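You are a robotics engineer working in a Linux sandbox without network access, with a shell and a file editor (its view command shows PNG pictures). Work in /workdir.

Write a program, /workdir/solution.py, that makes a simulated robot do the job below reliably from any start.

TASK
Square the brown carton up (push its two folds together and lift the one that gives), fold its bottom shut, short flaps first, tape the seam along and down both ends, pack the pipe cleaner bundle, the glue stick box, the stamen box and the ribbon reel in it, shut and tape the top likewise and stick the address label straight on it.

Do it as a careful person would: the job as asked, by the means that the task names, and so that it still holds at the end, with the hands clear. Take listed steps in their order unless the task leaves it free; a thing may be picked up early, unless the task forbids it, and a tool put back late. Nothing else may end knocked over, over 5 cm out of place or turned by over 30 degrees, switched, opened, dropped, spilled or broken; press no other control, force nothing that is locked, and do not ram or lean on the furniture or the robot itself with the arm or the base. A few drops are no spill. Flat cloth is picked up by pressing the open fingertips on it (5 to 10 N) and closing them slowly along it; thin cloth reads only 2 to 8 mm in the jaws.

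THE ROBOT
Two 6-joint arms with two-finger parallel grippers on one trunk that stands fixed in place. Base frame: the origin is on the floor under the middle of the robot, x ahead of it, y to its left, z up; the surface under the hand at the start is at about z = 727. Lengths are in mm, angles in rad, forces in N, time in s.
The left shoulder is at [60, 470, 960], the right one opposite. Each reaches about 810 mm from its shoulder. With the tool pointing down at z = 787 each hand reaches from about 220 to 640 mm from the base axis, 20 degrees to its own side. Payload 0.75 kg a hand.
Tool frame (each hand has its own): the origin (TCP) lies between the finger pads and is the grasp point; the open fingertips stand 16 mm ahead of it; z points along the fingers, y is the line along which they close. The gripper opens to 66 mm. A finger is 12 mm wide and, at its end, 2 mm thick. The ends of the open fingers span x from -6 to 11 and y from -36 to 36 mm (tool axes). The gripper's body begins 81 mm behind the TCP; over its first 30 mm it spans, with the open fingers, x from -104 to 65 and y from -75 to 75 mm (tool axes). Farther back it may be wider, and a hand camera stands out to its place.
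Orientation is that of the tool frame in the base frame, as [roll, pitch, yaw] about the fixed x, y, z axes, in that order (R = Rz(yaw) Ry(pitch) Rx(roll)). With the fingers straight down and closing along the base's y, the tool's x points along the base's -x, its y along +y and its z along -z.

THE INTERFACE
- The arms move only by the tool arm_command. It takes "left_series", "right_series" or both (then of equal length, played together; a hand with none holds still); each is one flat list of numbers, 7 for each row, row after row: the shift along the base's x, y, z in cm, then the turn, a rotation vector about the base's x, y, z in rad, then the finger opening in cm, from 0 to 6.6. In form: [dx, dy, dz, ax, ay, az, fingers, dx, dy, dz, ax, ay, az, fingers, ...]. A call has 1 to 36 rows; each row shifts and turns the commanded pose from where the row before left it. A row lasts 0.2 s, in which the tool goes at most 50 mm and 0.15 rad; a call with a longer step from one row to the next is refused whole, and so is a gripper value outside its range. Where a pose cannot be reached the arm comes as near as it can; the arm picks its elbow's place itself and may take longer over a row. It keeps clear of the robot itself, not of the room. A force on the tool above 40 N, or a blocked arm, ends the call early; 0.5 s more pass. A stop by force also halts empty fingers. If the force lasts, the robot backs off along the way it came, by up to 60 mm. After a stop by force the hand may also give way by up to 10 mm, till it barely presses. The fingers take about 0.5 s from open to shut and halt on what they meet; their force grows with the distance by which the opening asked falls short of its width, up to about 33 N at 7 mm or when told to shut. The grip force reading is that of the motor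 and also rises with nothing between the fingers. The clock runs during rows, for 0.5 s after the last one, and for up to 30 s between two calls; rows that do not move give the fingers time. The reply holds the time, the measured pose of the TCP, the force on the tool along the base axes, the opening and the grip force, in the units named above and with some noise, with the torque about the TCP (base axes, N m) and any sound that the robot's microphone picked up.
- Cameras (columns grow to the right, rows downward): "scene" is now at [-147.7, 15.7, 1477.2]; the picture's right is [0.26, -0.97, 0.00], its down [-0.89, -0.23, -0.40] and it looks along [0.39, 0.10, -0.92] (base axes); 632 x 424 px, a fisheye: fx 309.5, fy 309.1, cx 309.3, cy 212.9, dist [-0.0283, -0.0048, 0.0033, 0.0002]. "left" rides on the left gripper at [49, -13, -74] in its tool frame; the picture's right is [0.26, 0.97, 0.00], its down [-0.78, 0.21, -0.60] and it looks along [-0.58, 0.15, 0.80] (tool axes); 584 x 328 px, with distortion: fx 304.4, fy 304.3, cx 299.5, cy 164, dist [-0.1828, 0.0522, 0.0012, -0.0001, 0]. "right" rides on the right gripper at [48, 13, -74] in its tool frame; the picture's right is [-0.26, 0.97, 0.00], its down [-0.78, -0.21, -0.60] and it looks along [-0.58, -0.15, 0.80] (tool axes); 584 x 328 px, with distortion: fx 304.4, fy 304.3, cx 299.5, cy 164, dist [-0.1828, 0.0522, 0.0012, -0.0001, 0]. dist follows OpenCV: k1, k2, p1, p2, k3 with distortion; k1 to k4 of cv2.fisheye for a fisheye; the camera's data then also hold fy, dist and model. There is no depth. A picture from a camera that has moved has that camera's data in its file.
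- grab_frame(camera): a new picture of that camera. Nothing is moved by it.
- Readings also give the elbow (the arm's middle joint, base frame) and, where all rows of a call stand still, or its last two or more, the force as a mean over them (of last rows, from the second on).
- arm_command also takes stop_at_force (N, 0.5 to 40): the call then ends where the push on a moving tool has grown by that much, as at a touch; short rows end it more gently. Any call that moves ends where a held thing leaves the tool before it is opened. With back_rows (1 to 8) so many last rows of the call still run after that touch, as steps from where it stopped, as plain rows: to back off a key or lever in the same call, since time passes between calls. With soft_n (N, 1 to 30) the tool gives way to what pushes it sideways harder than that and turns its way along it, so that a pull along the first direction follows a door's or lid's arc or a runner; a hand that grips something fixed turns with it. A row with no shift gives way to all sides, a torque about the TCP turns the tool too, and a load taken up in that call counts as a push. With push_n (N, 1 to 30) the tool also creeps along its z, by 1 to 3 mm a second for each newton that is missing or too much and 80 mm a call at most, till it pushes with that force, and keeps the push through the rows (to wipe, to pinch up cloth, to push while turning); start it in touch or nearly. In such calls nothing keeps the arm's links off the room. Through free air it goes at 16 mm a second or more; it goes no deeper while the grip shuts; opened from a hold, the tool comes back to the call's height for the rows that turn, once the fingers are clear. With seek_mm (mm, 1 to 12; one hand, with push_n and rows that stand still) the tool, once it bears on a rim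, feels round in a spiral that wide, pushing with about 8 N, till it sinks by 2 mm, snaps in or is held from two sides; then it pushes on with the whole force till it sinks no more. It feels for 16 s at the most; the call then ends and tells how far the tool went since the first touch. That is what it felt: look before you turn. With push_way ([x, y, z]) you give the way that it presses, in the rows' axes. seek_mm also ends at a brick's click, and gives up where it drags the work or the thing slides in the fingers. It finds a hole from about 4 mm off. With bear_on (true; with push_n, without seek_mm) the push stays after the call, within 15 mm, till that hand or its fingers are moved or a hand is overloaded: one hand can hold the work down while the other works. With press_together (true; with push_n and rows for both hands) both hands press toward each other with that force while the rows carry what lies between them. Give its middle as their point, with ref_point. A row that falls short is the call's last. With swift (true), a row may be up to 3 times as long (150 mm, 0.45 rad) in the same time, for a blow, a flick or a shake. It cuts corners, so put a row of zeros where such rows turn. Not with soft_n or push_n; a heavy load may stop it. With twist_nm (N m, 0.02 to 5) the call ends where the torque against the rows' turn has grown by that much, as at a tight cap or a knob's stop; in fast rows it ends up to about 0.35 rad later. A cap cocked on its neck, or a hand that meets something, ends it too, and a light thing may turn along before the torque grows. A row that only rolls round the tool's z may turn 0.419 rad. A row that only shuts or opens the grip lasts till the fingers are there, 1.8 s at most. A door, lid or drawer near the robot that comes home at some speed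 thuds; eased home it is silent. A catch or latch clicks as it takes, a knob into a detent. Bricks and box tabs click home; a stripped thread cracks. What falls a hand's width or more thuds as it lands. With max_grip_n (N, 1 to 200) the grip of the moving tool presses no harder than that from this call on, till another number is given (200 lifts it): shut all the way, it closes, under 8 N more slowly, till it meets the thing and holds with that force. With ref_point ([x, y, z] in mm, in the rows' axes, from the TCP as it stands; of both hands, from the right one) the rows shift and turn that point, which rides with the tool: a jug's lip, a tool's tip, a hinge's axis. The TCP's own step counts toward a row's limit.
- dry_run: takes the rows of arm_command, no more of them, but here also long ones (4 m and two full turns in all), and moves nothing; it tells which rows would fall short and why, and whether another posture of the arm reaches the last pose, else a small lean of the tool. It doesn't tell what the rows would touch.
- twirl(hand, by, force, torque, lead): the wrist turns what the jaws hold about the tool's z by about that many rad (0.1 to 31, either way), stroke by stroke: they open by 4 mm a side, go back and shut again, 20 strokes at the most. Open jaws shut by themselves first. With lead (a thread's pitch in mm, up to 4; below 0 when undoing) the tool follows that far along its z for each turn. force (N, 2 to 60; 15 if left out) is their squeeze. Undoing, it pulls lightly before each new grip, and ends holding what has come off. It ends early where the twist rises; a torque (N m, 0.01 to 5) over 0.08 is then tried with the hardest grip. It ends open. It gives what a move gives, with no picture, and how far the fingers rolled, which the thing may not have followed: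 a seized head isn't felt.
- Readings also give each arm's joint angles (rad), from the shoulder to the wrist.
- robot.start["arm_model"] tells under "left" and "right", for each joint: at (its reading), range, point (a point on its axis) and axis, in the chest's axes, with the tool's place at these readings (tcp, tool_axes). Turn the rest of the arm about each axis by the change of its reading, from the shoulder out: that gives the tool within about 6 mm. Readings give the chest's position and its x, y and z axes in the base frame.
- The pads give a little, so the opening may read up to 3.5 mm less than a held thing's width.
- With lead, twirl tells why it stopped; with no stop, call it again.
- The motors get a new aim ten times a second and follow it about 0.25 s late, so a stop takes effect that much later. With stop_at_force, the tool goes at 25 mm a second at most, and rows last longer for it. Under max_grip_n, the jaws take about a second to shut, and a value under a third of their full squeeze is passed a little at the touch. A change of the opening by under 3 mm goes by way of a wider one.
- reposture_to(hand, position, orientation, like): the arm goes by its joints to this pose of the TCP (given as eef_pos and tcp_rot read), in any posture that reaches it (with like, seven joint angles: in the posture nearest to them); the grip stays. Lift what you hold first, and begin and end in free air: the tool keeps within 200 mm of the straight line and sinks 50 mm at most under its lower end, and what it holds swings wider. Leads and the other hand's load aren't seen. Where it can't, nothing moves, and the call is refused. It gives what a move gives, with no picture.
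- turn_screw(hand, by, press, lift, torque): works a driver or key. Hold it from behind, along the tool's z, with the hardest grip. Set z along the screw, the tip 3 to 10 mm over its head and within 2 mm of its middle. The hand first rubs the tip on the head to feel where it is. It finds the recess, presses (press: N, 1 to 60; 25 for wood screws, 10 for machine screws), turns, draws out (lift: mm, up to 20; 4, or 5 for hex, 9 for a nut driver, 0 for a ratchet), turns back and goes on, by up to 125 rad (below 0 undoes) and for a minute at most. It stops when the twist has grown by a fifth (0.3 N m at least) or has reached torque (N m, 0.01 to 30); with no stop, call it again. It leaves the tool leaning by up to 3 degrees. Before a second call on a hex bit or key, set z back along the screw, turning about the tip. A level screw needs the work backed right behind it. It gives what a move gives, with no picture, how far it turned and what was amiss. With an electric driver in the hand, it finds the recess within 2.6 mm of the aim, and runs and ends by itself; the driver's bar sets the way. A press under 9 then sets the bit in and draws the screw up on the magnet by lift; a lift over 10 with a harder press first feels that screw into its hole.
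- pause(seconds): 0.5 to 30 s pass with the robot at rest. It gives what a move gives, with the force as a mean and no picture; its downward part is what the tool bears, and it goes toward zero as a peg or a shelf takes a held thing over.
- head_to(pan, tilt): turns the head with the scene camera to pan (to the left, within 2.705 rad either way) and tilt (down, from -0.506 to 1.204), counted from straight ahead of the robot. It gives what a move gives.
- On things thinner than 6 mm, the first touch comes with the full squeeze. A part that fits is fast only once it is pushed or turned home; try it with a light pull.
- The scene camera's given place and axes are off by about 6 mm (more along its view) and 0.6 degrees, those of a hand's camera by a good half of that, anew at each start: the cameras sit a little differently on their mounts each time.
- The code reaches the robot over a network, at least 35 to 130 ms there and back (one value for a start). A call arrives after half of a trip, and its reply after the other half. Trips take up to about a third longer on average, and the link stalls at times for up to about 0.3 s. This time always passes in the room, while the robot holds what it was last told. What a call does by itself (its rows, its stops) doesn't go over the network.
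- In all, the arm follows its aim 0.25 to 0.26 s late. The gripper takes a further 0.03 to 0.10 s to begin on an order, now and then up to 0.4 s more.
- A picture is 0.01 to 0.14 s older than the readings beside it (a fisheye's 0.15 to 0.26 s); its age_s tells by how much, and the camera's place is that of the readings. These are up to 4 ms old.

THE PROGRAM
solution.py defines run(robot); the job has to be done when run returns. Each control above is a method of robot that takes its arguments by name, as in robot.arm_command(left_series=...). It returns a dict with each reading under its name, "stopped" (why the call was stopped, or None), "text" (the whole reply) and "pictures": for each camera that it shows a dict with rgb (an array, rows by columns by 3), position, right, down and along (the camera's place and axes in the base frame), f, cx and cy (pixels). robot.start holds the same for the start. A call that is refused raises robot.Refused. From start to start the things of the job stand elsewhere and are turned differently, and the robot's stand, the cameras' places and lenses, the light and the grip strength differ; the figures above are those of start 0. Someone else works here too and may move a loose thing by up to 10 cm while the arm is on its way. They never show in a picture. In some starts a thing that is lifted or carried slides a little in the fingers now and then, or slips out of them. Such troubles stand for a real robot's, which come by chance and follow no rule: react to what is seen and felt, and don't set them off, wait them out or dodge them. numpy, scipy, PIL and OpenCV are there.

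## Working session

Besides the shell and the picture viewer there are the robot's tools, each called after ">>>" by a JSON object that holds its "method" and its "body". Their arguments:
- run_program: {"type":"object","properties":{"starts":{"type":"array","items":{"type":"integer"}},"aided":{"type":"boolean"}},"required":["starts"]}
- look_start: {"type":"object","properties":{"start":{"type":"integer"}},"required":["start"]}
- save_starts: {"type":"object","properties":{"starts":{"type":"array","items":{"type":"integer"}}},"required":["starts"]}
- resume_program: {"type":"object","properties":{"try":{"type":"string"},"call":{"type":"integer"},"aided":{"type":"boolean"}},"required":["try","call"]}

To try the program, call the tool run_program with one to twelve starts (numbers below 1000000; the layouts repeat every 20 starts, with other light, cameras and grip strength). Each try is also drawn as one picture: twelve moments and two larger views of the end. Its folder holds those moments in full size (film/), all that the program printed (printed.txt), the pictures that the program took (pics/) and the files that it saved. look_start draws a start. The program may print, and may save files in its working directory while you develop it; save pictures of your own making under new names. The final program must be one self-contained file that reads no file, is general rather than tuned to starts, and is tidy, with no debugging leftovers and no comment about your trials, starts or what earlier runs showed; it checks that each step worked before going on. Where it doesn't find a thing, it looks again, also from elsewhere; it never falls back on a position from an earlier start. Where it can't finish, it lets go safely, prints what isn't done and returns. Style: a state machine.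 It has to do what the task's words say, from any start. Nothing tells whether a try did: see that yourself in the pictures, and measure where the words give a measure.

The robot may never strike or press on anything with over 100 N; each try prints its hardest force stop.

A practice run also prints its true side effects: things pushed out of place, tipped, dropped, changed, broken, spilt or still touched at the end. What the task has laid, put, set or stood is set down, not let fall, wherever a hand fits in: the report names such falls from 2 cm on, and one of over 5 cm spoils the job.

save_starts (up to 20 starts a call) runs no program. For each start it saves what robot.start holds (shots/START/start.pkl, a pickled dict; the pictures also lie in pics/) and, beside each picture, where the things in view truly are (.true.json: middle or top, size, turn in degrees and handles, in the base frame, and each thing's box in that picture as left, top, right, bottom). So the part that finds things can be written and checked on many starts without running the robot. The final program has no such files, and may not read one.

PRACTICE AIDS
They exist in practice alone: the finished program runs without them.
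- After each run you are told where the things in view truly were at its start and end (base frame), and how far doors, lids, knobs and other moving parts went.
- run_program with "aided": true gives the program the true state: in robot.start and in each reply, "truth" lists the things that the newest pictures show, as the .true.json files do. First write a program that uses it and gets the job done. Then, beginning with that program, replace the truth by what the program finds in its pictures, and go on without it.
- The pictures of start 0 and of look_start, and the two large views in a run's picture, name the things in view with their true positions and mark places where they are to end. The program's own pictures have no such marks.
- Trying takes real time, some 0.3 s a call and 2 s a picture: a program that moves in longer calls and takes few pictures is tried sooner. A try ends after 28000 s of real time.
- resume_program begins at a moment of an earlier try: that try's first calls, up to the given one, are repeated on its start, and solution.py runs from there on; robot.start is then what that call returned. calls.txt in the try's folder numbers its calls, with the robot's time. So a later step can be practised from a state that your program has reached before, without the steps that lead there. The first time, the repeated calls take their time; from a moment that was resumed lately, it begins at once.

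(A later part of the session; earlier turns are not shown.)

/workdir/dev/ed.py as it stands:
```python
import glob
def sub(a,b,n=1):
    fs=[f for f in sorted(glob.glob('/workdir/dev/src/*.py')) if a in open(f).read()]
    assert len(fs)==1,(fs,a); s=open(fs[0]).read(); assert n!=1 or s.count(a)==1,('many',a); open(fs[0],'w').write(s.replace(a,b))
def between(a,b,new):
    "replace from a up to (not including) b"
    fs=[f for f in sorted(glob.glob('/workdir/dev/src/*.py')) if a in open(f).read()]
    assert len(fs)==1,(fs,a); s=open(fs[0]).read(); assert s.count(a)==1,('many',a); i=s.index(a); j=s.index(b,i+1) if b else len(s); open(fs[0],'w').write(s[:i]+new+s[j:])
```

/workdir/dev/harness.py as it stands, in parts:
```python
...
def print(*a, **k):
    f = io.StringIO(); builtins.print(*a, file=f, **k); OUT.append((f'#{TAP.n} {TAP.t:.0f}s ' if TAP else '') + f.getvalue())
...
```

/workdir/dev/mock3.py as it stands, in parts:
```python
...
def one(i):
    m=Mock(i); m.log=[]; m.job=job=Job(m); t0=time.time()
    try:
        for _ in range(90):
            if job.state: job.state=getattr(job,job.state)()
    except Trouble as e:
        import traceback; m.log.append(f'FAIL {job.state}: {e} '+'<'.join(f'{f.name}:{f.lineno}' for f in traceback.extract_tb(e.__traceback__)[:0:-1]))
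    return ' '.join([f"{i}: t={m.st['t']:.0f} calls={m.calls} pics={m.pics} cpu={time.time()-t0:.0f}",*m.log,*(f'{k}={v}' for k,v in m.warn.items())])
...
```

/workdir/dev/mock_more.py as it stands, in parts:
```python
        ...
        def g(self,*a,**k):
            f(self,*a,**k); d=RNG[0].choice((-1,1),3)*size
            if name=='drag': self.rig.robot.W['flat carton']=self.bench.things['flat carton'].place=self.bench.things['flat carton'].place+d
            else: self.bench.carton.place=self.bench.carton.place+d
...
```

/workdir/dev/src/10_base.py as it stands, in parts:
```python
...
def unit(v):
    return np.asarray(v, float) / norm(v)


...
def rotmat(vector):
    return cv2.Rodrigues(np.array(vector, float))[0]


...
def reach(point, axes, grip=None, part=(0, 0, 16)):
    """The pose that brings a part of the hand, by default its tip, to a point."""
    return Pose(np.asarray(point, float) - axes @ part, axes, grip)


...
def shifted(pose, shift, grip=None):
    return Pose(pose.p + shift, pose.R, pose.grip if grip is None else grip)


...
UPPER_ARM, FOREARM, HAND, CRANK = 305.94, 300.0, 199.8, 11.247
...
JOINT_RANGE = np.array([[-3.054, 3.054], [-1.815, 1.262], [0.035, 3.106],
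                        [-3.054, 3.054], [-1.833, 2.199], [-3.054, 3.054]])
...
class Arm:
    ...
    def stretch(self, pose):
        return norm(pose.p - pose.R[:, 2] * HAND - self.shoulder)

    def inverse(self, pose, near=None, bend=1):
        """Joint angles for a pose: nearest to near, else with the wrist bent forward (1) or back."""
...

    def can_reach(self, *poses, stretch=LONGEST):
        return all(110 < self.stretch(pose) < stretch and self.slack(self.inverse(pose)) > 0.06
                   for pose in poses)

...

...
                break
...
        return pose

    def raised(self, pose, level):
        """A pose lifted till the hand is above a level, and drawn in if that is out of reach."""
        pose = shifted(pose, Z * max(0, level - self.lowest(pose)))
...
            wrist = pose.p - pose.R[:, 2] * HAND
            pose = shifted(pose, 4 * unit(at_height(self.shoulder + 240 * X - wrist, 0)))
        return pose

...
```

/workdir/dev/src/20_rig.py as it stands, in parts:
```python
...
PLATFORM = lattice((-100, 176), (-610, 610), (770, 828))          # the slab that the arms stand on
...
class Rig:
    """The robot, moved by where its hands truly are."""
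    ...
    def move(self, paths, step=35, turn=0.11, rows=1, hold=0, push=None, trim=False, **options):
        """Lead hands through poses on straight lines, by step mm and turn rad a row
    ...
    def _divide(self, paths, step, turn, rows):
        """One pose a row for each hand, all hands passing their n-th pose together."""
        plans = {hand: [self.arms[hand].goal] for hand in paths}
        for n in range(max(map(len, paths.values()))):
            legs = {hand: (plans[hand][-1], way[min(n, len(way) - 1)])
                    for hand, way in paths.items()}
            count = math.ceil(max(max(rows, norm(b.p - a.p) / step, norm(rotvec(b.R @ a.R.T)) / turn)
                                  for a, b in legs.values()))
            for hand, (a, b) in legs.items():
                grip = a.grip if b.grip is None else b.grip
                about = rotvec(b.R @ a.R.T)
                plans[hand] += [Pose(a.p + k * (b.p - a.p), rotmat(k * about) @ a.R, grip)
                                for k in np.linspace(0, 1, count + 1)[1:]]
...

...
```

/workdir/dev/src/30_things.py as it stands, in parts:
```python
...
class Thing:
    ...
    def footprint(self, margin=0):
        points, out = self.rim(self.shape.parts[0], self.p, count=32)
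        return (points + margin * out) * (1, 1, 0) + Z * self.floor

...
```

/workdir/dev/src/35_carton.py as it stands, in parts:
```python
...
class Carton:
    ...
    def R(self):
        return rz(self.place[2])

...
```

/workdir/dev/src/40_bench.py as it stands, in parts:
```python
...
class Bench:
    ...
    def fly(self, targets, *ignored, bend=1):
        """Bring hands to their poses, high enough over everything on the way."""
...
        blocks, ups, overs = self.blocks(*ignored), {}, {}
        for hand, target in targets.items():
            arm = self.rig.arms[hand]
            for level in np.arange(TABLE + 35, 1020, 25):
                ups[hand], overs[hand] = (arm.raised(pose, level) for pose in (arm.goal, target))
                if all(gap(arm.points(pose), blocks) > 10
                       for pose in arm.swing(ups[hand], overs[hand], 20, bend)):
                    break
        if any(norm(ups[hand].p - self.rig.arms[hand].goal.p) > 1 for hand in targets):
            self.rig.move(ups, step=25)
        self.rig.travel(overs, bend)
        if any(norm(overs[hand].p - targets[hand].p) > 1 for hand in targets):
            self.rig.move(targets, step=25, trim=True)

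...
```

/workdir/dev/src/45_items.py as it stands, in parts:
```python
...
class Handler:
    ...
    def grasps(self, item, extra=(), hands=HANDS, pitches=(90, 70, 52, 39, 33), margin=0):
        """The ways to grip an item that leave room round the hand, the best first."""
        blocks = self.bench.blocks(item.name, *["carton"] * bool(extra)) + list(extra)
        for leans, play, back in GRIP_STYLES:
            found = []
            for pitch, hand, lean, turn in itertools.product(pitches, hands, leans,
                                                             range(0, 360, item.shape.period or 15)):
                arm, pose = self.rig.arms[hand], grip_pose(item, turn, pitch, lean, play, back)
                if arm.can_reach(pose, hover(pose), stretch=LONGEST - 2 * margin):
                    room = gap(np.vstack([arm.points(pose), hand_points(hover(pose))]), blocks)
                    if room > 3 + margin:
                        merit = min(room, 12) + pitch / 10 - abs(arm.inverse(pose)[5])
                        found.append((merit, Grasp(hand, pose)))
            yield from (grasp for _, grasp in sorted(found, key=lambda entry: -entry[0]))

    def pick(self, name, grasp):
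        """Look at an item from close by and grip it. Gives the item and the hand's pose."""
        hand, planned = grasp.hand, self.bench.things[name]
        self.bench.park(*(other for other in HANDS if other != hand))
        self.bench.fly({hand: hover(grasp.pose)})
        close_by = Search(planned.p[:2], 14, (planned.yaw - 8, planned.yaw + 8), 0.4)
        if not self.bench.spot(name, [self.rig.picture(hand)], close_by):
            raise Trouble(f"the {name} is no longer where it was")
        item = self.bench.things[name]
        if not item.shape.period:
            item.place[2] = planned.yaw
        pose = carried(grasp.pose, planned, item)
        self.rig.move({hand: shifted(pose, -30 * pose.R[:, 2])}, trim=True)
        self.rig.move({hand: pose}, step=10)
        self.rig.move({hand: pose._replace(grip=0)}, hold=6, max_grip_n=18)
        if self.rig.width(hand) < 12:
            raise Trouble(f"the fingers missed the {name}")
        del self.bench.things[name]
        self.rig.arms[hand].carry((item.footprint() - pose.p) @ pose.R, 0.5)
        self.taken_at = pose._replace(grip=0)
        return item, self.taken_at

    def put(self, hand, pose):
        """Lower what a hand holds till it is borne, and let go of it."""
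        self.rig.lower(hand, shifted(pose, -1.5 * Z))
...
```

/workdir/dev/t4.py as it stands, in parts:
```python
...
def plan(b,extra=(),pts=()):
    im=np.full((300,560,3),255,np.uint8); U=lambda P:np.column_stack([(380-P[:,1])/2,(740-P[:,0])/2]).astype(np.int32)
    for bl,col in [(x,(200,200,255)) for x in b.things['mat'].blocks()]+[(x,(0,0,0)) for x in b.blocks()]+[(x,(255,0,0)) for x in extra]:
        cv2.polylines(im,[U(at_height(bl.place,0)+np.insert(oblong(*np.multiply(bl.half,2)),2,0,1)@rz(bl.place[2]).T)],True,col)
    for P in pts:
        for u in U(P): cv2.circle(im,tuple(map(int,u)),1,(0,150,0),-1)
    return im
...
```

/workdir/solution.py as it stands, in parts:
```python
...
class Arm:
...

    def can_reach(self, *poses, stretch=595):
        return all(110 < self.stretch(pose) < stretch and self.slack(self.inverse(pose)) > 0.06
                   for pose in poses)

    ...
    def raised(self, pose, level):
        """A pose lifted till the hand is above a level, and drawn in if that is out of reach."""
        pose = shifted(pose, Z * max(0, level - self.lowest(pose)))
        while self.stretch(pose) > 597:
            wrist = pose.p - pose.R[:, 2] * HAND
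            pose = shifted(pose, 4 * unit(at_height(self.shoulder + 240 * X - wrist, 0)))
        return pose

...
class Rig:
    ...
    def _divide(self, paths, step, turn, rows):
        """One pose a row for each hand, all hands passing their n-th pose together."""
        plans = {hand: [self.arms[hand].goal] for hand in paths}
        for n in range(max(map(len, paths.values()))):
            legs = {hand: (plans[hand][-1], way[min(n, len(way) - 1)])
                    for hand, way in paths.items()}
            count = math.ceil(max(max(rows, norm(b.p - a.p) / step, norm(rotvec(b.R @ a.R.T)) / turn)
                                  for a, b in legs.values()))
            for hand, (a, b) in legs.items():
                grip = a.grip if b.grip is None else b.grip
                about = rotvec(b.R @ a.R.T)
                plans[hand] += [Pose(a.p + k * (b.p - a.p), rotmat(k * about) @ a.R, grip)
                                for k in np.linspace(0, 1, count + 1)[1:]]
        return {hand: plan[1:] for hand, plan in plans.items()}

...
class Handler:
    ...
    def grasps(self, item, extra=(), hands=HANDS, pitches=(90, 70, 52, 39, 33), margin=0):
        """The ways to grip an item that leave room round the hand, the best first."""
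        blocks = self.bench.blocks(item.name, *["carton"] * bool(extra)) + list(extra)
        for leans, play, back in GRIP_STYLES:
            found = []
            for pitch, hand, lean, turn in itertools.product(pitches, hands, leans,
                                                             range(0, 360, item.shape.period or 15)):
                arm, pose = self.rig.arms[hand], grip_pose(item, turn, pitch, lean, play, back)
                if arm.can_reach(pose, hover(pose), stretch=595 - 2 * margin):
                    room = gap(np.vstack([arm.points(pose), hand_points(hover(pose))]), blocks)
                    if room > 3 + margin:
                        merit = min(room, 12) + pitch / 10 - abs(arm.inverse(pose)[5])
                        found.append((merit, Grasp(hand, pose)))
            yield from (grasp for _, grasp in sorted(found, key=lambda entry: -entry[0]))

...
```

```bash
cd /workdir/dev; cat > /tmp/e.py <<'E'
exec(open('/workdir/dev/ed.py').read())
sub('''    def raised(self, pose, level):''','''    def leaned(self, pose):
        """A pose, leant by up to 12 degrees about its tip if it is at the edge of reach."""
        tip = pose.p + 16 * pose.R[:, 2]
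        for _ in range(52):
            if self.stretch(pose) < LONGEST:
                break
            turn = rotmat(0.004 * unit(np.cross(pose.R[:, 2], tip - self.shoulder)))
            pose = reach(tip, turn @ pose.R, pose.grip)
        return pose

    def raised(self, pose, level):''')
sub("while self.stretch(pose) > 597:","while self.stretch(pose) > LONGEST:")
sub("*poses, stretch=595)","*poses, stretch=LONGEST)")
sub("stretch=595 - 2 * margin","stretch=LONGEST - 2 * margin")
sub("JOINT_RANGE = np","LONGEST = 593                    # from shoulder to wrist, with the elbow still bent enough\nJOINT_RANGE = np")
sub('''        return {hand: plan[1:] for hand, plan in plans.items()}''','''        return {hand: list(map(self.arms[hand].leaned, plan[1:])) for hand, plan in plans.items()}''')
sub('''        blocks, ups, overs = self.blocks(*ignored), {}, {}
''','''        targets = {hand: self.rig.arms[hand].leaned(target) for hand, target in targets.items()}
        blocks, ups, overs = self.blocks(*ignored), {}, {}
''')
E
python3 /tmp/e.py; PERT=1 bash mk 2 3 10 14 19 4; grep "^2:" /tmp/m1 | cut -c1-400
```

```text
2: t=993 ..... shift106:l-plat=-18.1 shift106:r-plat=-2.9 carry176:r-leaf=-4.2 peel193:l-plat=0.3
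3: t=911 ...
10: t=970 ....... peel193:l-plat=0.6
14: t=891 ..
19: t=956 ..... fetch64:rjump=-0.6 put_back69:rjump=-0.6 put_back75:r-plat=0.4 carry175:r-tape=-1.1 carry176:r-tape=-1.2
4: t=989 ....... fetch64:rjump=-1.0 put_back69:rjump=-1.0
2: t=993 calls=392 pics=64 cpu=20 pipe>[355 115 45] glue>[265 190 0] stam>[ 250 -500 90] drag1[-40 140]>[ 361 -160 -12] glue>[340 100 45] shift106:l-plat=-18.1 shift106:r-plat=-2.9 carry176:r-leaf=-4.2 peel193:l-plat=0.3
```

```bash
cd /workdir/dev; sed -n 100,110p src/45_items.py; grep -c leaned src/*.py
```

```text
                goal = Thing(name, there.place + Z * turn, there.floor)
                end = carried(grasp.pose, item, goal)
                if (abs(wrap(goal.yaw - item.yaw)) <= 90 and self.rig.arms[grasp.hand].can_reach(end)
                        and gap(self.rig.arms[grasp.hand].points(end), self.bench.blocks(name)) > 8):
                    item, pose = self.pick(name, grasp)
                    end = carried(pose, item, goal)
                    self.bench.fly({grasp.hand: shifted(end, Z * 35)})
                    self.put(grasp.hand, end)
                    self.bench.things[name] = goal
                    self.rig.back_off(grasp.hand, 50)
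                    return True
src/10_base.py:1
src/20_rig.py:1
src/30_things.py:0
src/35_carton.py:0
src/40_bench.py:1
src/45_items.py:0
src/50_fold.py:0
src/60_tape.py:0
src/80_job.py:0
```

```bash
cd /workdir/dev; cat > /tmp/q.py <<'E'
import os; os.environ['PERT']='1'
exec(open('/workdir/dev/mock3.py').read().split("if __name__")[0])
_m=Rig.move
def mv(rig,paths,**k):
    rig.robot.warn={}; g={h:rig.arms[h].goal for h in paths}; _m(rig,paths,**k)
    w={k:v for k,v in rig.robot.warn.items() if v<-2}
    if w:
        for h,p in paths.items(): p=p if isinstance(p,Pose) else p[-1]; print(w,sys._getframe(1).f_code.co_name,h,g[h].p,g[h].R[:,2],g[h].R[:,0],'->',p.p,p.R[:,2],p.R[:,0],np.degrees(rig.arms[h].inverse(g[h])),np.degrees(rig.arms[h].inverse(p)))
Rig.move=mv
one(2)
E
python3 /tmp/q.py
```

```text
{'shift106:l-plat': -18.1} fly left [222.5  33.4 747.1] [-0.3 -0.  -0.9] [ 0.9  0.1 -0.3] -> [222.5  33.4 882.1] [-0.3 -0.  -0.9] [ 0.9  0.1 -0.3] [  61.9   46.1   83.2   21.    60.8 -126. ] [  61.9   32.4   79.5   18.7   77.3 -119.7]
{'shift106:r-plat': -2.9} travel right [ 227. -135.  791.] [ 0.  0. -1.] [ 1.  0. -0.] -> [ 250. -500.  791.] [-0.  0. -1.] [ 1.  0. -0.] [  63.5   23.1  114.6   -0.    42.3 -116.5] [ -9.    0.1 153.8  -0.   26.2 171. ]
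{'carry176:r-leaf': -4.2} carry left [ 277.7 -114.   791.3] [ 0.3 -0.3 -0.9] [-0.6  0.7 -0.4] -> [245.8 -80.9 806.3] [ 0.3 -0.3 -0.9] [-0.6  0.7 -0.4] [ 72.5  52.3  61.8 -13.4  44.5  31.3] [ 74.9  42.8  77.3 -16.3  39.2  36.7]
{'carry176:r-leaf': -4.2} carry right [ 445.4 -288.5  786.3] [-0.5  0.5 -0.7] [ 0.5 -0.5 -0.7] -> [ 477.4 -321.6  801.3] [-0.5  0.5 -0.7] [ 0.5 -0.5 -0.7] [   9.1   47.6   82.4   36.6   82.4 -140.7] [   5.    50.3   73.2   34.    89.7 -139.6]
```

```bash
cd /workdir/dev; cat > /tmp/e.py <<'E'
exec(open('/workdir/dev/ed.py').read())
sub('''        self.taken_at = pose._replace(grip=0)
''','''        self.taken_at = pose._replace(grip=0)
        covered = PLATFORM[-1, 0] + 16 - item.footprint()[:, 0].min()
        if covered > 0:                            # draw it out from under the platform
            self.rig.move({hand: [shifted(pose, (x, 0, 14), 0) for x in (0, covered)]}, step=8)
''')
E
python3 /tmp/e.py; PERT=1 bash mk 2 12; ./bld fails=4 tmax=1400 roll=1
```

```text
2: t=994 ..... pick71:l-plat=-18.6 shift109:r-plat=-2.9 carry176:r-leaf=-4.2 peel193:l-plat=0.3
12: t=570 .... FAIL pack: cannot get any item within the right hand's reach pack:229
```

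>>> {"method": "run_program", "body": {"starts": [16,12,7,3,5,9], "aided": true}}

```text
start 16: the program ran to its end; ended at 1017 s after 466 calls; force stops 0; side effects: none; picture: runs/043_start16/film.png
truly, at the start (base frame, mm): brown carton middle [433.0, -105.0, 729.0], turned -90.0 degrees; pipe cleaner bundle middle [383.0, 82.0, 737.0], turned 0.0 degrees; brown carton inside top [388.0, -105.0, 805.0], turned -90.0 degrees; glue stick box middle [363.0, 155.0, 734.0], turned -2.0 degrees; stamen box middle [376.0, 247.0, 739.0], turned -163.0 degrees; ribbon reel middle [488.0, 140.0, 737.0], turned 92.0 degrees; address label middle [556.0, 145.0, 800.0], turned -90.0 degrees; brown carton front bottom flap middle [344.0, -105.0, 729.0], turned to 0.0 degrees (shut 90.0, open 0.0); brown carton back bottom flap middle [344.0, -255.0, 738.0], turned to 0.0 degrees (shut 90.0, open 0.0); brown carton left bottom flap middle [348.0, -75.0, 735.0], turned to 0.0 degrees (shut 90.0, open 0.0); brown carton back wall middle [433.0, -255.0, 738.0], turned to 178.0 degrees (shut 90.0, open 0.0); brown carton left wall middle [433.0, -75.0, 735.0], turned to 2.0 degrees (shut 90.0, open 0.0); brown carton front top flap middle [522.0, -105.0, 729.0], turned to 0.0 degrees (shut 90.0, open 0.0); brown carton back top flap middle [522.0, -255.0, 738.0], turned to 0.0 degrees (shut 90.0, open 0.0); brown carton left top flap middle [518.0, -75.0, 735.0], turned to 0.0 degrees (shut 90.0, open 0.0); label feeder middle [594.0, 145.0, 762.0], turned -90.0 degrees
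truly, at the end (base frame, mm): brown carton middle [411.0, -102.0, 779.0], turned -45.0 degrees; address label middle [375.0, -125.0, 832.0], turned -134.0 degrees; hamper tray middle [416.0, 440.0, 740.0], turned -90.0 degrees; blue tape gun middle [465.0, -512.0, 754.0], turned 8.0 degrees; brown carton back top flap middle [329.0, -183.0, 830.0], turned to 90.1 degrees (shut 90.0, open 0.0); brown carton back wall middle [301.0, -210.0, 779.0], turned to 90.1 degrees (shut 90.0, open 0.0)
truly, parts that move: brown carton front bottom flap turns from 90 (shut) to 0 (open) degrees: 0 at the start, 0 to 90.3 on the way, 89.9 at the end; brown carton back bottom flap turns from 90 (shut) to 0 (open) degrees: 0 at the start, -10.6 to 90.3 on the way, 89.9 at the end; brown carton left bottom flap turns from 90 (shut) to 0 (open) degrees: 0 at the start, 0 to 129.7 on the way, 89.7 at the end; brown carton back wall turns from 90 (shut) to 0 (open) degrees: 178 at the start, 45 to 178 on the way, 90.1 at the end; brown carton left wall turns from 90 (shut) to 0 (open) degrees: 2 at the start, 2 to 135 on the way, 89.9 at the end; brown carton front top flap turns from 90 (shut) to 0 (open) degrees: 0 at the start, -96.2 to 90.3 on the way, 90.3 at the end; brown carton back top flap turns from 90 (shut) to 0 (open) degrees: 0 at the start, -97.7 to 90.3 on the way, 90.1 at the end; brown carton left top flap turns from 90 (shut) to 0 (open) degrees: 0 at the start, 0 to 129.5 on the way, 90 at the end

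start 12: the program ran to its end; ended at 872 s after 389 calls; force stops 0; side effects: none; picture: runs/043_start12/film.png
truly, at the start (base frame, mm): brown carton middle [373.0, -198.0, 729.0], turned -91.0 degrees; pipe cleaner bundle middle [393.0, -8.0, 739.0], turned -36.0 degrees; brown carton inside top [329.0, -198.0, 805.0], turned -91.0 degrees; glue stick box middle [321.0, 139.0, 734.0], turned -9.0 degrees; stamen box middle [427.0, 111.0, 739.0], turned -167.0 degrees; ribbon reel middle [577.0, 37.0, 737.0], turned 5.0 degrees; address label middle [518.0, 145.0, 800.0], turned -93.0 degrees; brown carton back top flap middle [461.0, -349.0, 738.0], turned to 0.0 degrees (shut 90.0, open 0.0); brown carton back wall middle [372.0, -348.0, 738.0], turned to 178.0 degrees (shut 90.0, open 0.0); brown carton front top flap middle [462.0, -199.0, 729.0], turned to 0.0 degrees (shut 90.0, open 0.0); brown carton left top flap middle [459.0, -169.0, 735.0], turned to 0.0 degrees (shut 90.0, open 0.0); brown carton left wall middle [374.0, -168.0, 735.0], turned to 2.0 degrees (shut 90.0, open 0.0); brown carton back bottom flap middle [283.0, -347.0, 738.0], turned to 0.0 degrees (shut 90.0, open 0.0); blue tape gun middle [520.0, -559.0, 754.0], turned 13.0 degrees; label feeder middle [556.0, 143.0, 762.0], turned -93.0 degrees; brown carton front bottom flap middle [285.0, -197.0, 729.0], turned to 0.0 degrees (shut 90.0, open 0.0)
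truly, at the end (base frame, mm): brown carton middle [410.0, -146.0, 779.0], turned -46.0 degrees; pipe cleaner bundle middle [394.0, -242.0, 747.0], turned 42.0 degrees; address label middle [518.0, 145.0, 800.0], turned -93.0 degrees; blue tape gun middle [655.0, -528.0, 755.0], turned 120.0 degrees; label feeder middle [556.0, 143.0, 762.0], turned -93.0 degrees; brown carton right wall middle [429.0, -276.0, 779.0], turned to 89.9 degrees (shut 90.0, open 0.0); brown carton right top flap middle [403.0, -249.0, 829.0], turned to 86.5 degrees (shut 90.0, open 0.0); hamper tray middle [416.0, 390.0, 740.0], turned -90.0 degrees; brown carton back top flap middle [319.0, -234.0, 857.0], turned to 44.9 degrees (shut 90.0, open 0.0); brown carton right bottom flap middle [403.0, -249.0, 733.0], turned to 89.7 degrees (shut 90.0, open 0.0); brown carton front top flap middle [391.0, -165.0, 857.0], turned to 44.7 degrees (shut 90.0, open 0.0); brown carton left top flap middle [307.0, -150.0, 829.0], turned to 86.5 degrees (shut 90.0, open 0.0); carton leaflet middle [763.0, -190.0, 858.0], turned -94.0 degrees; brown carton left wall middle [280.0, -123.0, 779.0], turned to 89.9 degrees (shut 90.0, open 0.0); brown carton back wall middle [300.0, -253.0, 780.0], turned to 90.1 degrees (shut 90.0, open 0.0)
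truly, parts that move: brown carton back top flap turns from 90 (shut) to 0 (open) degrees: 0 at the start, -97.9 to 90.2 on the way, 44.9 at the end; brown carton back wall turns from 90 (shut) to 0 (open) degrees: 178 at the start, 45 to 178 on the way, 90.1 at the end; brown carton front top flap turns from 90 (shut) to 0 (open) degrees: 0 at the start, -98.3 to 90.2 on the way, 44.7 at the end; brown carton left top flap turns from 90 (shut) to 0 (open) degrees: 0 at the start, 0 to 129.6 on the way, 86.5 at the end; brown carton left wall turns from 90 (shut) to 0 (open) degrees: 2 at the start, 2 to 135 on the way, 89.9 at the end; brown carton back bottom flap turns from 90 (shut) to 0 (open) degrees: 0 at the start, -1.1 to 90.3 on the way, 89.9 at the end; brown carton front bottom flap turns from 90 (shut) to 0 (open) degrees: 0 at the start, -1.6 to 90.3 on the way, 89.9 at the end; brown carton left bottom flap turns from 90 (shut) to 0 (open) degrees: 0 at the start, 0 to 129.9 on the way, 89.7 at the end

start 7: the program ran to its end; ended at 308 s after 139 calls; force stops 0; side effects: none; picture: runs/043_start7/film.png
truly, at the start (base frame, mm): brown carton middle [388.0, -304.0, 729.0], turned -78.0 degrees; pipe cleaner bundle middle [313.0, -68.0, 737.0], turned -3.0 degrees; brown carton inside top [345.0, -313.0, 805.0], turned -78.0 degrees; glue stick box middle [304.0, -11.0, 734.0], turned -1.0 degrees; stamen box middle [291.0, 66.0, 739.0], turned -165.0 degrees; ribbon reel middle [386.0, 75.0, 737.0], turned 41.0 degrees; address label middle [513.0, -22.0, 800.0], turned -87.0 degrees; brown carton back wall middle [418.0, -451.0, 738.0], turned to 178.0 degrees (shut 90.0, open 0.0); label feeder middle [551.0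, -20.0, 762.0], turned -87.0 degrees; brown carton back bottom flap middle [331.0, -469.0, 738.0], turned to 0.0 degrees (shut 90.0, open 0.0); brown carton back top flap middle [505.0, -433.0, 738.0], turned to 0.0 degrees (shut 90.0, open 0.0); brown carton left wall middle [382.0, -275.0, 735.0], turned to 2.0 degrees (shut 90.0, open 0.0); brown carton front bottom flap middle [301.0, -322.0, 729.0], turned to 0.0 degrees (shut 90.0, open 0.0); brown carton left bottom flap middle [299.0, -292.0, 735.0], turned to 0.0 degrees (shut 90.0, open 0.0); brown carton front top flap middle [475.0, -286.0, 729.0], turned to 0.0 degrees (shut 90.0, open 0.0); brown carton left top flap middle [466.0, -258.0, 735.0], turned to 0.0 degrees (shut 90.0, open 0.0)
truly, at the end (base frame, mm): brown carton middle [391.0, -205.0, 853.0], turned -35.0 degrees; pipe cleaner bundle middle [511.0, 87.0, 737.0], turned 0.0 degrees; brown carton inside top [435.0, -142.0, 898.0], turned -35.0 degrees; glue stick box middle [304.0, -11.0, 734.0], turned -1.0 degrees; stamen box middle [291.0, 66.0, 739.0], turned -165.0 degrees; ribbon reel middle [386.0, 75.0, 737.0], turned 41.0 degrees; address label middle [513.0, -22.0, 800.0], turned -87.0 degrees; brown carton front bottom flap middle [391.0, -204.0, 942.0], turned to 1.4 degrees (shut 90.0, open 0.0); brown carton left bottom flap middle [366.0, -97.0, 938.0], turned to 0.0 degrees (shut 90.0, open 0.0); brown carton back bottom flap middle [514.0, -115.0, 942.0], turned to 1.4 degrees (shut 90.0, open 0.0); brown carton left wall middle [366.0, -97.0, 853.0], turned to 71.2 degrees (shut 90.0, open 0.0); brown carton right bottom flap middle [539.0, -222.0, 938.0], turned to 0.4 degrees (shut 90.0, open 0.0); brown carton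 front top flap middle [391.0, -205.0, 765.0], turned to 0.9 degrees (shut 90.0, open 0.0); label feeder middle [551.0, -20.0, 762.0], turned -87.0 degrees; brown carton back wall middle [514.0, -114.0, 853.0], turned to 108.8 degrees (shut 90.0, open 0.0); brown carton right wall middle [539.0, -222.0, 853.0], turned to 71.2 degrees (shut 90.0, open 0.0)
truly, parts that move: brown carton back wall turns from 90 (shut) to 0 (open) degrees: 178 at the start, 45 to 178 on the way, 108.8 at the end; brown carton back bottom flap turns from 90 (shut) to 0 (open) degrees: 0 at the start, 0 to 2.1 on the way, 1.4 at the end; brown carton back top flap turns from 90 (shut) to 0 (open) degrees: 0 at the start, 0 to 1.3 on the way, 1 at the end; brown carton left wall turns from 90 (shut) to 0 (open) degrees: 2 at the start, 2 to 135 on the way, 71.2 at the end; brown carton front bottom flap turns from 90 (shut) to 0 (open) degrees: 0 at the start, 0 to 2.5 on the way, 1.4 at the end; brown carton left bottom flap turns from 90 (shut) to 0 (open) degrees: 0 at the start, 0 to 0 on the way, 0 at the end; brown carton front top flap turns from 90 (shut) to 0 (open) degrees: 0 at the start, 0 to 0.9 on the way, 0.9 at the end; brown carton left top flap turns from 90 (shut) to 0 (open) degrees: 0 at the start, 0 to 0 on the way, 0 at the end

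start 3: the program ran to its end; ended at 522 s after 230 calls; force stops 0; side effects: none; picture: runs/043_start3/film.png
truly, at the start (base frame, mm): brown carton middle [453.0, -197.0, 729.0], turned -94.0 degrees; pipe cleaner bundle middle [411.0, 34.0, 737.0], turned -2.0 degrees; brown carton inside top [408.0, -194.0, 805.0], turned -94.0 degrees; glue stick box middle [355.0, 89.0, 734.0], turned 0.0 degrees; stamen box middle [351.0, 151.0, 739.0], turned -8.0 degrees; ribbon reel middle [456.0, 103.0, 737.0], turned 170.0 degrees; address label middle [557.0, 93.0, 800.0], turned -92.0 degrees; brown carton left bottom flap middle [370.0, -161.0, 735.0], turned to 0.0 degrees (shut 90.0, open 0.0); brown carton front bottom flap middle [364.0, -191.0, 729.0], turned to 0.0 degrees (shut 90.0, open 0.0); brown carton left wall middle [454.0, -167.0, 735.0], turned to 2.0 degrees (shut 90.0, open 0.0); brown carton back bottom flap middle [355.0, -341.0, 738.0], turned to 0.0 degrees (shut 90.0, open 0.0); brown carton back wall middle [443.0, -346.0, 738.0], turned to 178.0 degrees (shut 90.0, open 0.0); brown carton left top flap middle [539.0, -172.0, 735.0], turned to 0.0 degrees (shut 90.0, open 0.0); brown carton front top flap middle [541.0, -202.0, 729.0], turned to 0.0 degrees (shut 90.0, open 0.0); brown carton back top flap middle [532.0, -352.0, 738.0], turned to 0.0 degrees (shut 90.0, open 0.0); label feeder middle [595.0, 92.0, 762.0], turned -92.0 degrees
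truly, at the end (base frame, mm): brown carton middle [296.0, -242.0, 853.0], turned -48.0 degrees; pipe cleaner bundle middle [411.0, 34.0, 737.0], turned -2.0 degrees; brown carton inside top [353.0, -190.0, 898.0], turned -48.0 degrees; glue stick box middle [355.0, 89.0, 734.0], turned 0.0 degrees; stamen box middle [351.0, 151.0, 739.0], turned -8.0 degrees; ribbon reel middle [456.0, 103.0, 737.0], turned 170.0 degrees; address label middle [557.0, 93.0, 800.0], turned -92.0 degrees; brown carton left bottom flap middle [307.0, -140.0, 902.0], turned to 87.4 degrees (shut 90.0, open 0.0); brown carton back bottom flap middle [388.0, -160.0, 927.0], turned to 52.7 degrees (shut 90.0, open 0.0); brown carton right bottom flap middle [400.0, -241.0, 902.0], turned to 87.4 degrees (shut 90.0, open 0.0); brown carton front bottom flap middle [319.0, -222.0, 927.0], turned to 52.6 degrees (shut 90.0, open 0.0); brown carton left wall middle [281.0, -111.0, 853.0], turned to 89.7 degrees (shut 90.0, open 0.0); brown carton right wall middle [425.0, -270.0, 853.0], turned to 89.7 degrees (shut 90.0, open 0.0); brown carton back wall middle [410.0, -139.0, 853.0], turned to 90.3 degrees (shut 90.0, open 0.0); blue tape gun middle [449.0, -547.0, 754.0], turned 12.0 degrees; brown carton left top flap middle [281.0, -111.0, 769.0], turned to 0.0 degrees (shut 90.0, open 0.0)
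truly, parts that move: brown carton left bottom flap turns from 90 (shut) to 0 (open) degrees: 0 at the start, 0 to 123.5 on the way, 87.4 at the end; brown carton front bottom flap turns from 90 (shut) to 0 (open) degrees: 0 at the start, -3.5 to 90.3 on the way, 52.6 at the end; brown carton left wall turns from 90 (shut) to 0 (open) degrees: 2 at the start, 2 to 135 on the way, 89.7 at the end; brown carton back bottom flap turns from 90 (shut) to 0 (open) degrees: 0 at the start, -2.5 to 90.3 on the way, 52.7 at the end; brown carton back wall turns from 90 (shut) to 0 (open) degrees: 178 at the start, 45 to 178 on the way, 90.3 at the end; brown carton left top flap turns from 90 (shut) to 0 (open) degrees: 0 at the start, 0 to 0 on the way, 0 at the end; brown carton front top flap turns from 90 (shut) to 0 (open) degrees: 0 at the start, 0 to 2.8 on the way, 2.7 at the end; brown carton back top flap turns from 90 (shut) to 0 (open) degrees: 0 at the start, -0.4 to 2.6 on the way, 1.4 at the end

start 5: the program ran to its end; ended at 323 s after 125 calls; force stops 0; side effects: post carton front bottom is still touched; picture: runs/043_start5/film.png
truly, at the start (base frame, mm): pipe cleaner bundle middle [311.0, -17.0, 737.0], turned 3.0 degrees; brown carton inside top [433.0, -229.0, 805.0], turned -96.0 degrees; glue stick box middle [344.0, 49.0, 734.0], turned 3.0 degrees; stamen box middle [272.0, 124.0, 739.0], turned 80.0 degrees; ribbon reel middle [424.0, 126.0, 737.0], turned 148.0 degrees; address label middle [553.0, 54.0, 800.0], turned -88.0 degrees; brown carton left bottom flap middle [396.0, -195.0, 735.0], turned to 0.0 degrees (shut 90.0, open 0.0); brown carton front bottom flap middle [389.0, -224.0, 729.0], turned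 to 0.0 degrees (shut 90.0, open 0.0); brown carton left wall middle [480.0, -204.0, 735.0], turned to 2.0 degrees (shut 90.0, open 0.0); brown carton back bottom flap middle [372.0, -373.0, 738.0], turned to 0.0 degrees (shut 90.0, open 0.0); brown carton back wall middle [461.0, -383.0, 738.0], turned to 178.0 degrees (shut 90.0, open 0.0); brown carton left top flap middle [565.0, -213.0, 735.0], turned to 0.0 degrees (shut 90.0, open 0.0); brown carton front top flap middle [565.0, -243.0, 729.0], turned to 0.0 degrees (shut 90.0, open 0.0); brown carton back top flap middle [549.0, -392.0, 738.0], turned to 0.0 degrees (shut 90.0, open 0.0); label feeder middle [591.0, 55.0, 762.0], turned -88.0 degrees; hamper tray middle [366.0, 340.0, 740.0], turned -90.0 degrees
truly, at the end (base frame, mm): brown carton middle [301.0, -210.0, 782.0], turned -104.0 degrees; pipe cleaner bundle middle [311.0, -17.0, 737.0], turned 3.0 degrees; brown carton inside top [295.0, -209.0, 870.0], turned -104.0 degrees; glue stick box middle [344.0, 49.0, 734.0], turned 3.0 degrees; stamen box middle [272.0, 124.0, 739.0], turned 80.0 degrees; ribbon reel middle [424.0, 126.0, 737.0], turned 148.0 degrees; address label middle [553.0, 54.0, 800.0], turned -88.0 degrees; brown carton left bottom flap middle [285.0, -96.0, 888.0], turned to 0.9 degrees (shut 90.0, open 0.0); brown carton right wall middle [309.0, -321.0, 851.0], turned to 90.7 degrees (shut 90.0, open 0.0); brown carton right bottom flap middle [235.0, -303.0, 888.0], turned to 0.0 degrees (shut 90.0, open 0.0); brown carton right top flap middle [383.0, -339.0, 813.0], turned to 0.6 degrees (shut 90.0, open 0.0); brown carton left wall middle [359.0, -113.0, 851.0], turned to 90.7 degrees (shut 90.0, open 0.0); brown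 carton back wall middle [367.0, -224.0, 920.0], turned to 89.3 degrees (shut 90.0, open 0.0); brown carton back bottom flap middle [289.0, -205.0, 959.0], turned to 0.1 degrees (shut 90.0, open 0.0); brown carton back top flap middle [444.0, -243.0, 880.0], turned to 1.1 degrees (shut 90.0, open 0.0); blue tape gun middle [382.0, -611.0, 754.0], turned 8.0 degrees
truly, parts that move: brown carton left bottom flap turns from 90 (shut) to 0 (open) degrees: 0 at the start, 0 to 0.9 on the way, 0.9 at the end; brown carton front bottom flap turns from 90 (shut) to 0 (open) degrees: 0 at the start, 0 to 1.1 on the way, 1.1 at the end; brown carton left wall turns from 90 (shut) to 0 (open) degrees: 2 at the start, 2 to 135 on the way, 90.7 at the end; brown carton back bottom flap turns from 90 (shut) to 0 (open) degrees: 0 at the start, 0 to 0.1 on the way, 0.1 at the end; brown carton back wall turns from 90 (shut) to 0 (open) degrees: 178 at the start, 45 to 178 on the way, 89.3 at the end; brown carton left top flap turns from 90 (shut) to 0 (open) degrees: 0 at the start, -0.3 to 1.4 on the way, 1.2 at the end; brown carton front top flap turns from 90 (shut) to 0 (open) degrees: 0 at the start, 0 to 8.1 on the way, 2.1 at the end; brown carton back top flap turns from 90 (shut) to 0 (open) degrees: 0 at the start, 0 to 2.1 on the way, 1.1 at the end

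start 9: the program ran to its end; ended at 930 s after 410 calls; force stops 0; side effects: none; picture: runs/043_start9/film.png
truly, at the start (base frame, mm): brown carton middle [333.0, -205.0, 729.0], turned -90.0 degrees; pipe cleaner bundle middle [343.0, -56.0, 739.0], turned -169.0 degrees; brown carton inside top [288.0, -205.0, 805.0], turned -90.0 degrees; glue stick box middle [298.0, 42.0, 734.0], turned -136.0 degrees; stamen box middle [233.0, 132.0, 739.0], turned -86.0 degrees; ribbon reel middle [333.0, 132.0, 737.0], turned -90.0 degrees; address label middle [456.0, 45.0, 800.0], turned -90.0 degrees; brown carton back top flap middle [422.0, -355.0, 738.0], turned to 0.0 degrees (shut 90.0, open 0.0); label feeder middle [494.0, 45.0, 762.0], turned -90.0 degrees; brown carton back wall middle [333.0, -355.0, 738.0], turned to 178.0 degrees (shut 90.0, open 0.0); brown carton front top flap middle [422.0, -205.0, 729.0], turned to 0.0 degrees (shut 90.0, open 0.0); brown carton left top flap middle [418.0, -175.0, 735.0], turned to 0.0 degrees (shut 90.0, open 0.0); brown carton left wall middle [333.0, -175.0, 735.0], turned to 2.0 degrees (shut 90.0, open 0.0); brown carton back bottom flap middle [244.0, -355.0, 738.0], turned to 0.0 degrees (shut 90.0, open 0.0); brown carton left bottom flap middle [248.0, -175.0, 735.0], turned to 0.0 degrees (shut 90.0, open 0.0); carton leaflet middle [727.0, -300.0, 858.0], turned -90.0 degrees
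truly, at the end (base frame, mm): brown carton middle [302.0, -262.0, 853.0], turned -45.0 degrees; pipe cleaner bundle middle [456.0, 157.0, 737.0], turned 179.0 degrees; brown carton inside top [356.0, -207.0, 898.0], turned -45.0 degrees; glue stick box middle [323.0, 55.0, 734.0], turned 179.0 degrees; stamen box middle [233.0, 132.0, 739.0], turned -86.0 degrees; ribbon reel middle [333.0, 132.0, 737.0], turned -90.0 degrees; address label middle [456.0, 45.0, 800.0], turned -90.0 degrees; brown carton left bottom flap middle [308.0, -159.0, 900.0], turned to 90.0 degrees (shut 90.0, open 0.0); brown carton right bottom flap middle [405.0, -256.0, 900.0], turned to 90.0 degrees (shut 90.0, open 0.0); brown carton left wall middle [281.0, -132.0, 853.0], turned to 89.8 degrees (shut 90.0, open 0.0); brown carton front bottom flap middle [329.0, -235.0, 904.0], turned to 90.3 degrees (shut 90.0, open 0.0); brown carton right wall middle [432.0, -283.0, 853.0], turned to 89.8 degrees (shut 90.0, open 0.0); brown carton back bottom flap middle [384.0, -180.0, 904.0], turned to 90.3 degrees (shut 90.0, open 0.0); brown carton back wall middle [411.0, -154.0, 853.0], turned to 90.2 degrees (shut 90.0, open 0.0); blue tape gun middle [366.0, -610.0, 754.0], turned 10.0 degrees; label feeder middle [494.0, 45.0, 762.0], turned -90.0 degrees
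truly, parts that move: brown carton back top flap turns from 90 (shut) to 0 (open) degrees: 0 at the start, -0.7 to 2.7 on the way, 1.5 at the end; brown carton back wall turns from 90 (shut) to 0 (open) degrees: 178 at the start, 45 to 178 on the way, 90.2 at the end; brown carton front top flap turns from 90 (shut) to 0 (open) degrees: 0 at the start, -0.5 to 3.8 on the way, 1.4 at the end; brown carton left top flap turns from 90 (shut) to 0 (open) degrees: 0 at the start, 0 to 0 on the way, 0 at the end; brown carton left wall turns from 90 (shut) to 0 (open) degrees: 2 at the start, 2 to 135 on the way, 89.8 at the end; brown carton back bottom flap turns from 90 (shut) to 0 (open) degrees: 0 at the start, -3.8 to 90.3 on the way, 90.3 at the end; brown carton left bottom flap turns from 90 (shut) to 0 (open) degrees: 0 at the start, 0 to 129.9 on the way, 90 at the end; brown carton front bottom flap turns from 90 (shut) to 0 (open) degrees: 0 at the start, -1.7 to 90.3 on the way, 90.3 at the end
```

```bash
cd /workdir/dev; for s in 16 12 3 9; do echo "--- $s"; ./pr 043_start$s 140 | grep -v "roller\|spot\|  fit\|== \|  pick\|  put\|flat\|tube\|heard: rip'\|packed\|drag" | tail -14; done
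```

```text
--- 16
#135 314s   grip [ 1.2  0.  -0.8] -7.1
#139 321s   TEXT ['heard: rip, rip'] 
#143 330s   TEXT ['heard: rip, rip, rip'] 
#149 342s   TEXT ['heard: rip, rip'] 
#150 346s   TEXT ['heard: rip, rip, rip'] 
#156 358s   TEXT ['heard: snap'] 
#388 859s   grip [ 1.2  0.  -0.8] -7.4
#392 865s   TEXT ['heard: snap, rip'] 
#396 875s   TEXT ['heard: rip, rip, rip'] 
#403 891s   TEXT ['heard: rip, rip, rip'] 
#408 900s   TEXT ['heard: rip, snap, rip'] 
#409 903s   TEXT ['heard: snap'] 
#466 1017s   label 0.144370631087412 {'centre': [375.0, -125.0, 832.0], 'yaw': -134.0, 'tilt': 0, 'foot_top_z': [831.0, 832.0]} [ 362.  -156
#466 1017s The job is done.
--- 12
#140 334s   grip [-1.7  0.  -0.8] -6.8
#148 349s   TEXT ['heard: rip, rip'] 
#152 359s   TEXT ['heard: rip, rip, rip'] 
#159 375s   TEXT ['heard: rip, rip, rip'] 
#165 387s   TEXT ['heard: snap'] 
#170 400s   TEXT [] stopped in row 23 (right hand): the held thing left the tool; the commanded pose is now the measured one
#170 400s tape: stopped in row 23 (right hand): the held thing left the tool; the commanded pose is now the measured one
#226 522s pack: the fingers missed the glue stick box
#372 841s fetch_gun: the tape gun is no longer where it was
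#384 865s fetch_gun: the tape gun is no longer where it was
--- 3
#144 348s   grip [ 0.2  0.  -0.8] -7.1
#157 371s tape: the tape does not stick to the carton's end
#173 406s check_tape: the tape does not cover the seam
#196 458s   grip [ 0.3  0.  -0.8] -6.8
#209 480s tape: the tape does not stick to the carton's end
#225 515s check_tape: the tape does not cover the seam
--- 9
#266 605s   TEXT ['heard: snap'] 
#281 641s check_tape: the tape does not cover the seam
#307 701s   grip [ 1.5  0.  -0.5] -4.4
#311 708s   TEXT ['heard: rip, rip'] 
#315 718s   TEXT ['heard: rip, rip, rip'] 
#321 729s   TEXT ['heard: rip, rip'] 
#322 733s   TEXT ['heard: rip, rip'] 
#328 745s   TEXT ['heard: snap'] 
#343 782s check_tape: the tape does not cover the seam
#369 841s   grip [-0.4  0.  -0.4] -3.8
#377 858s   TEXT ['heard: rip, rip, rip'] 
#384 874s   TEXT ['heard: rip, rip, rip'] 
#390 886s   TEXT ['heard: snap'] 
#405 922s check_tape: the tape does not cover the seam
```

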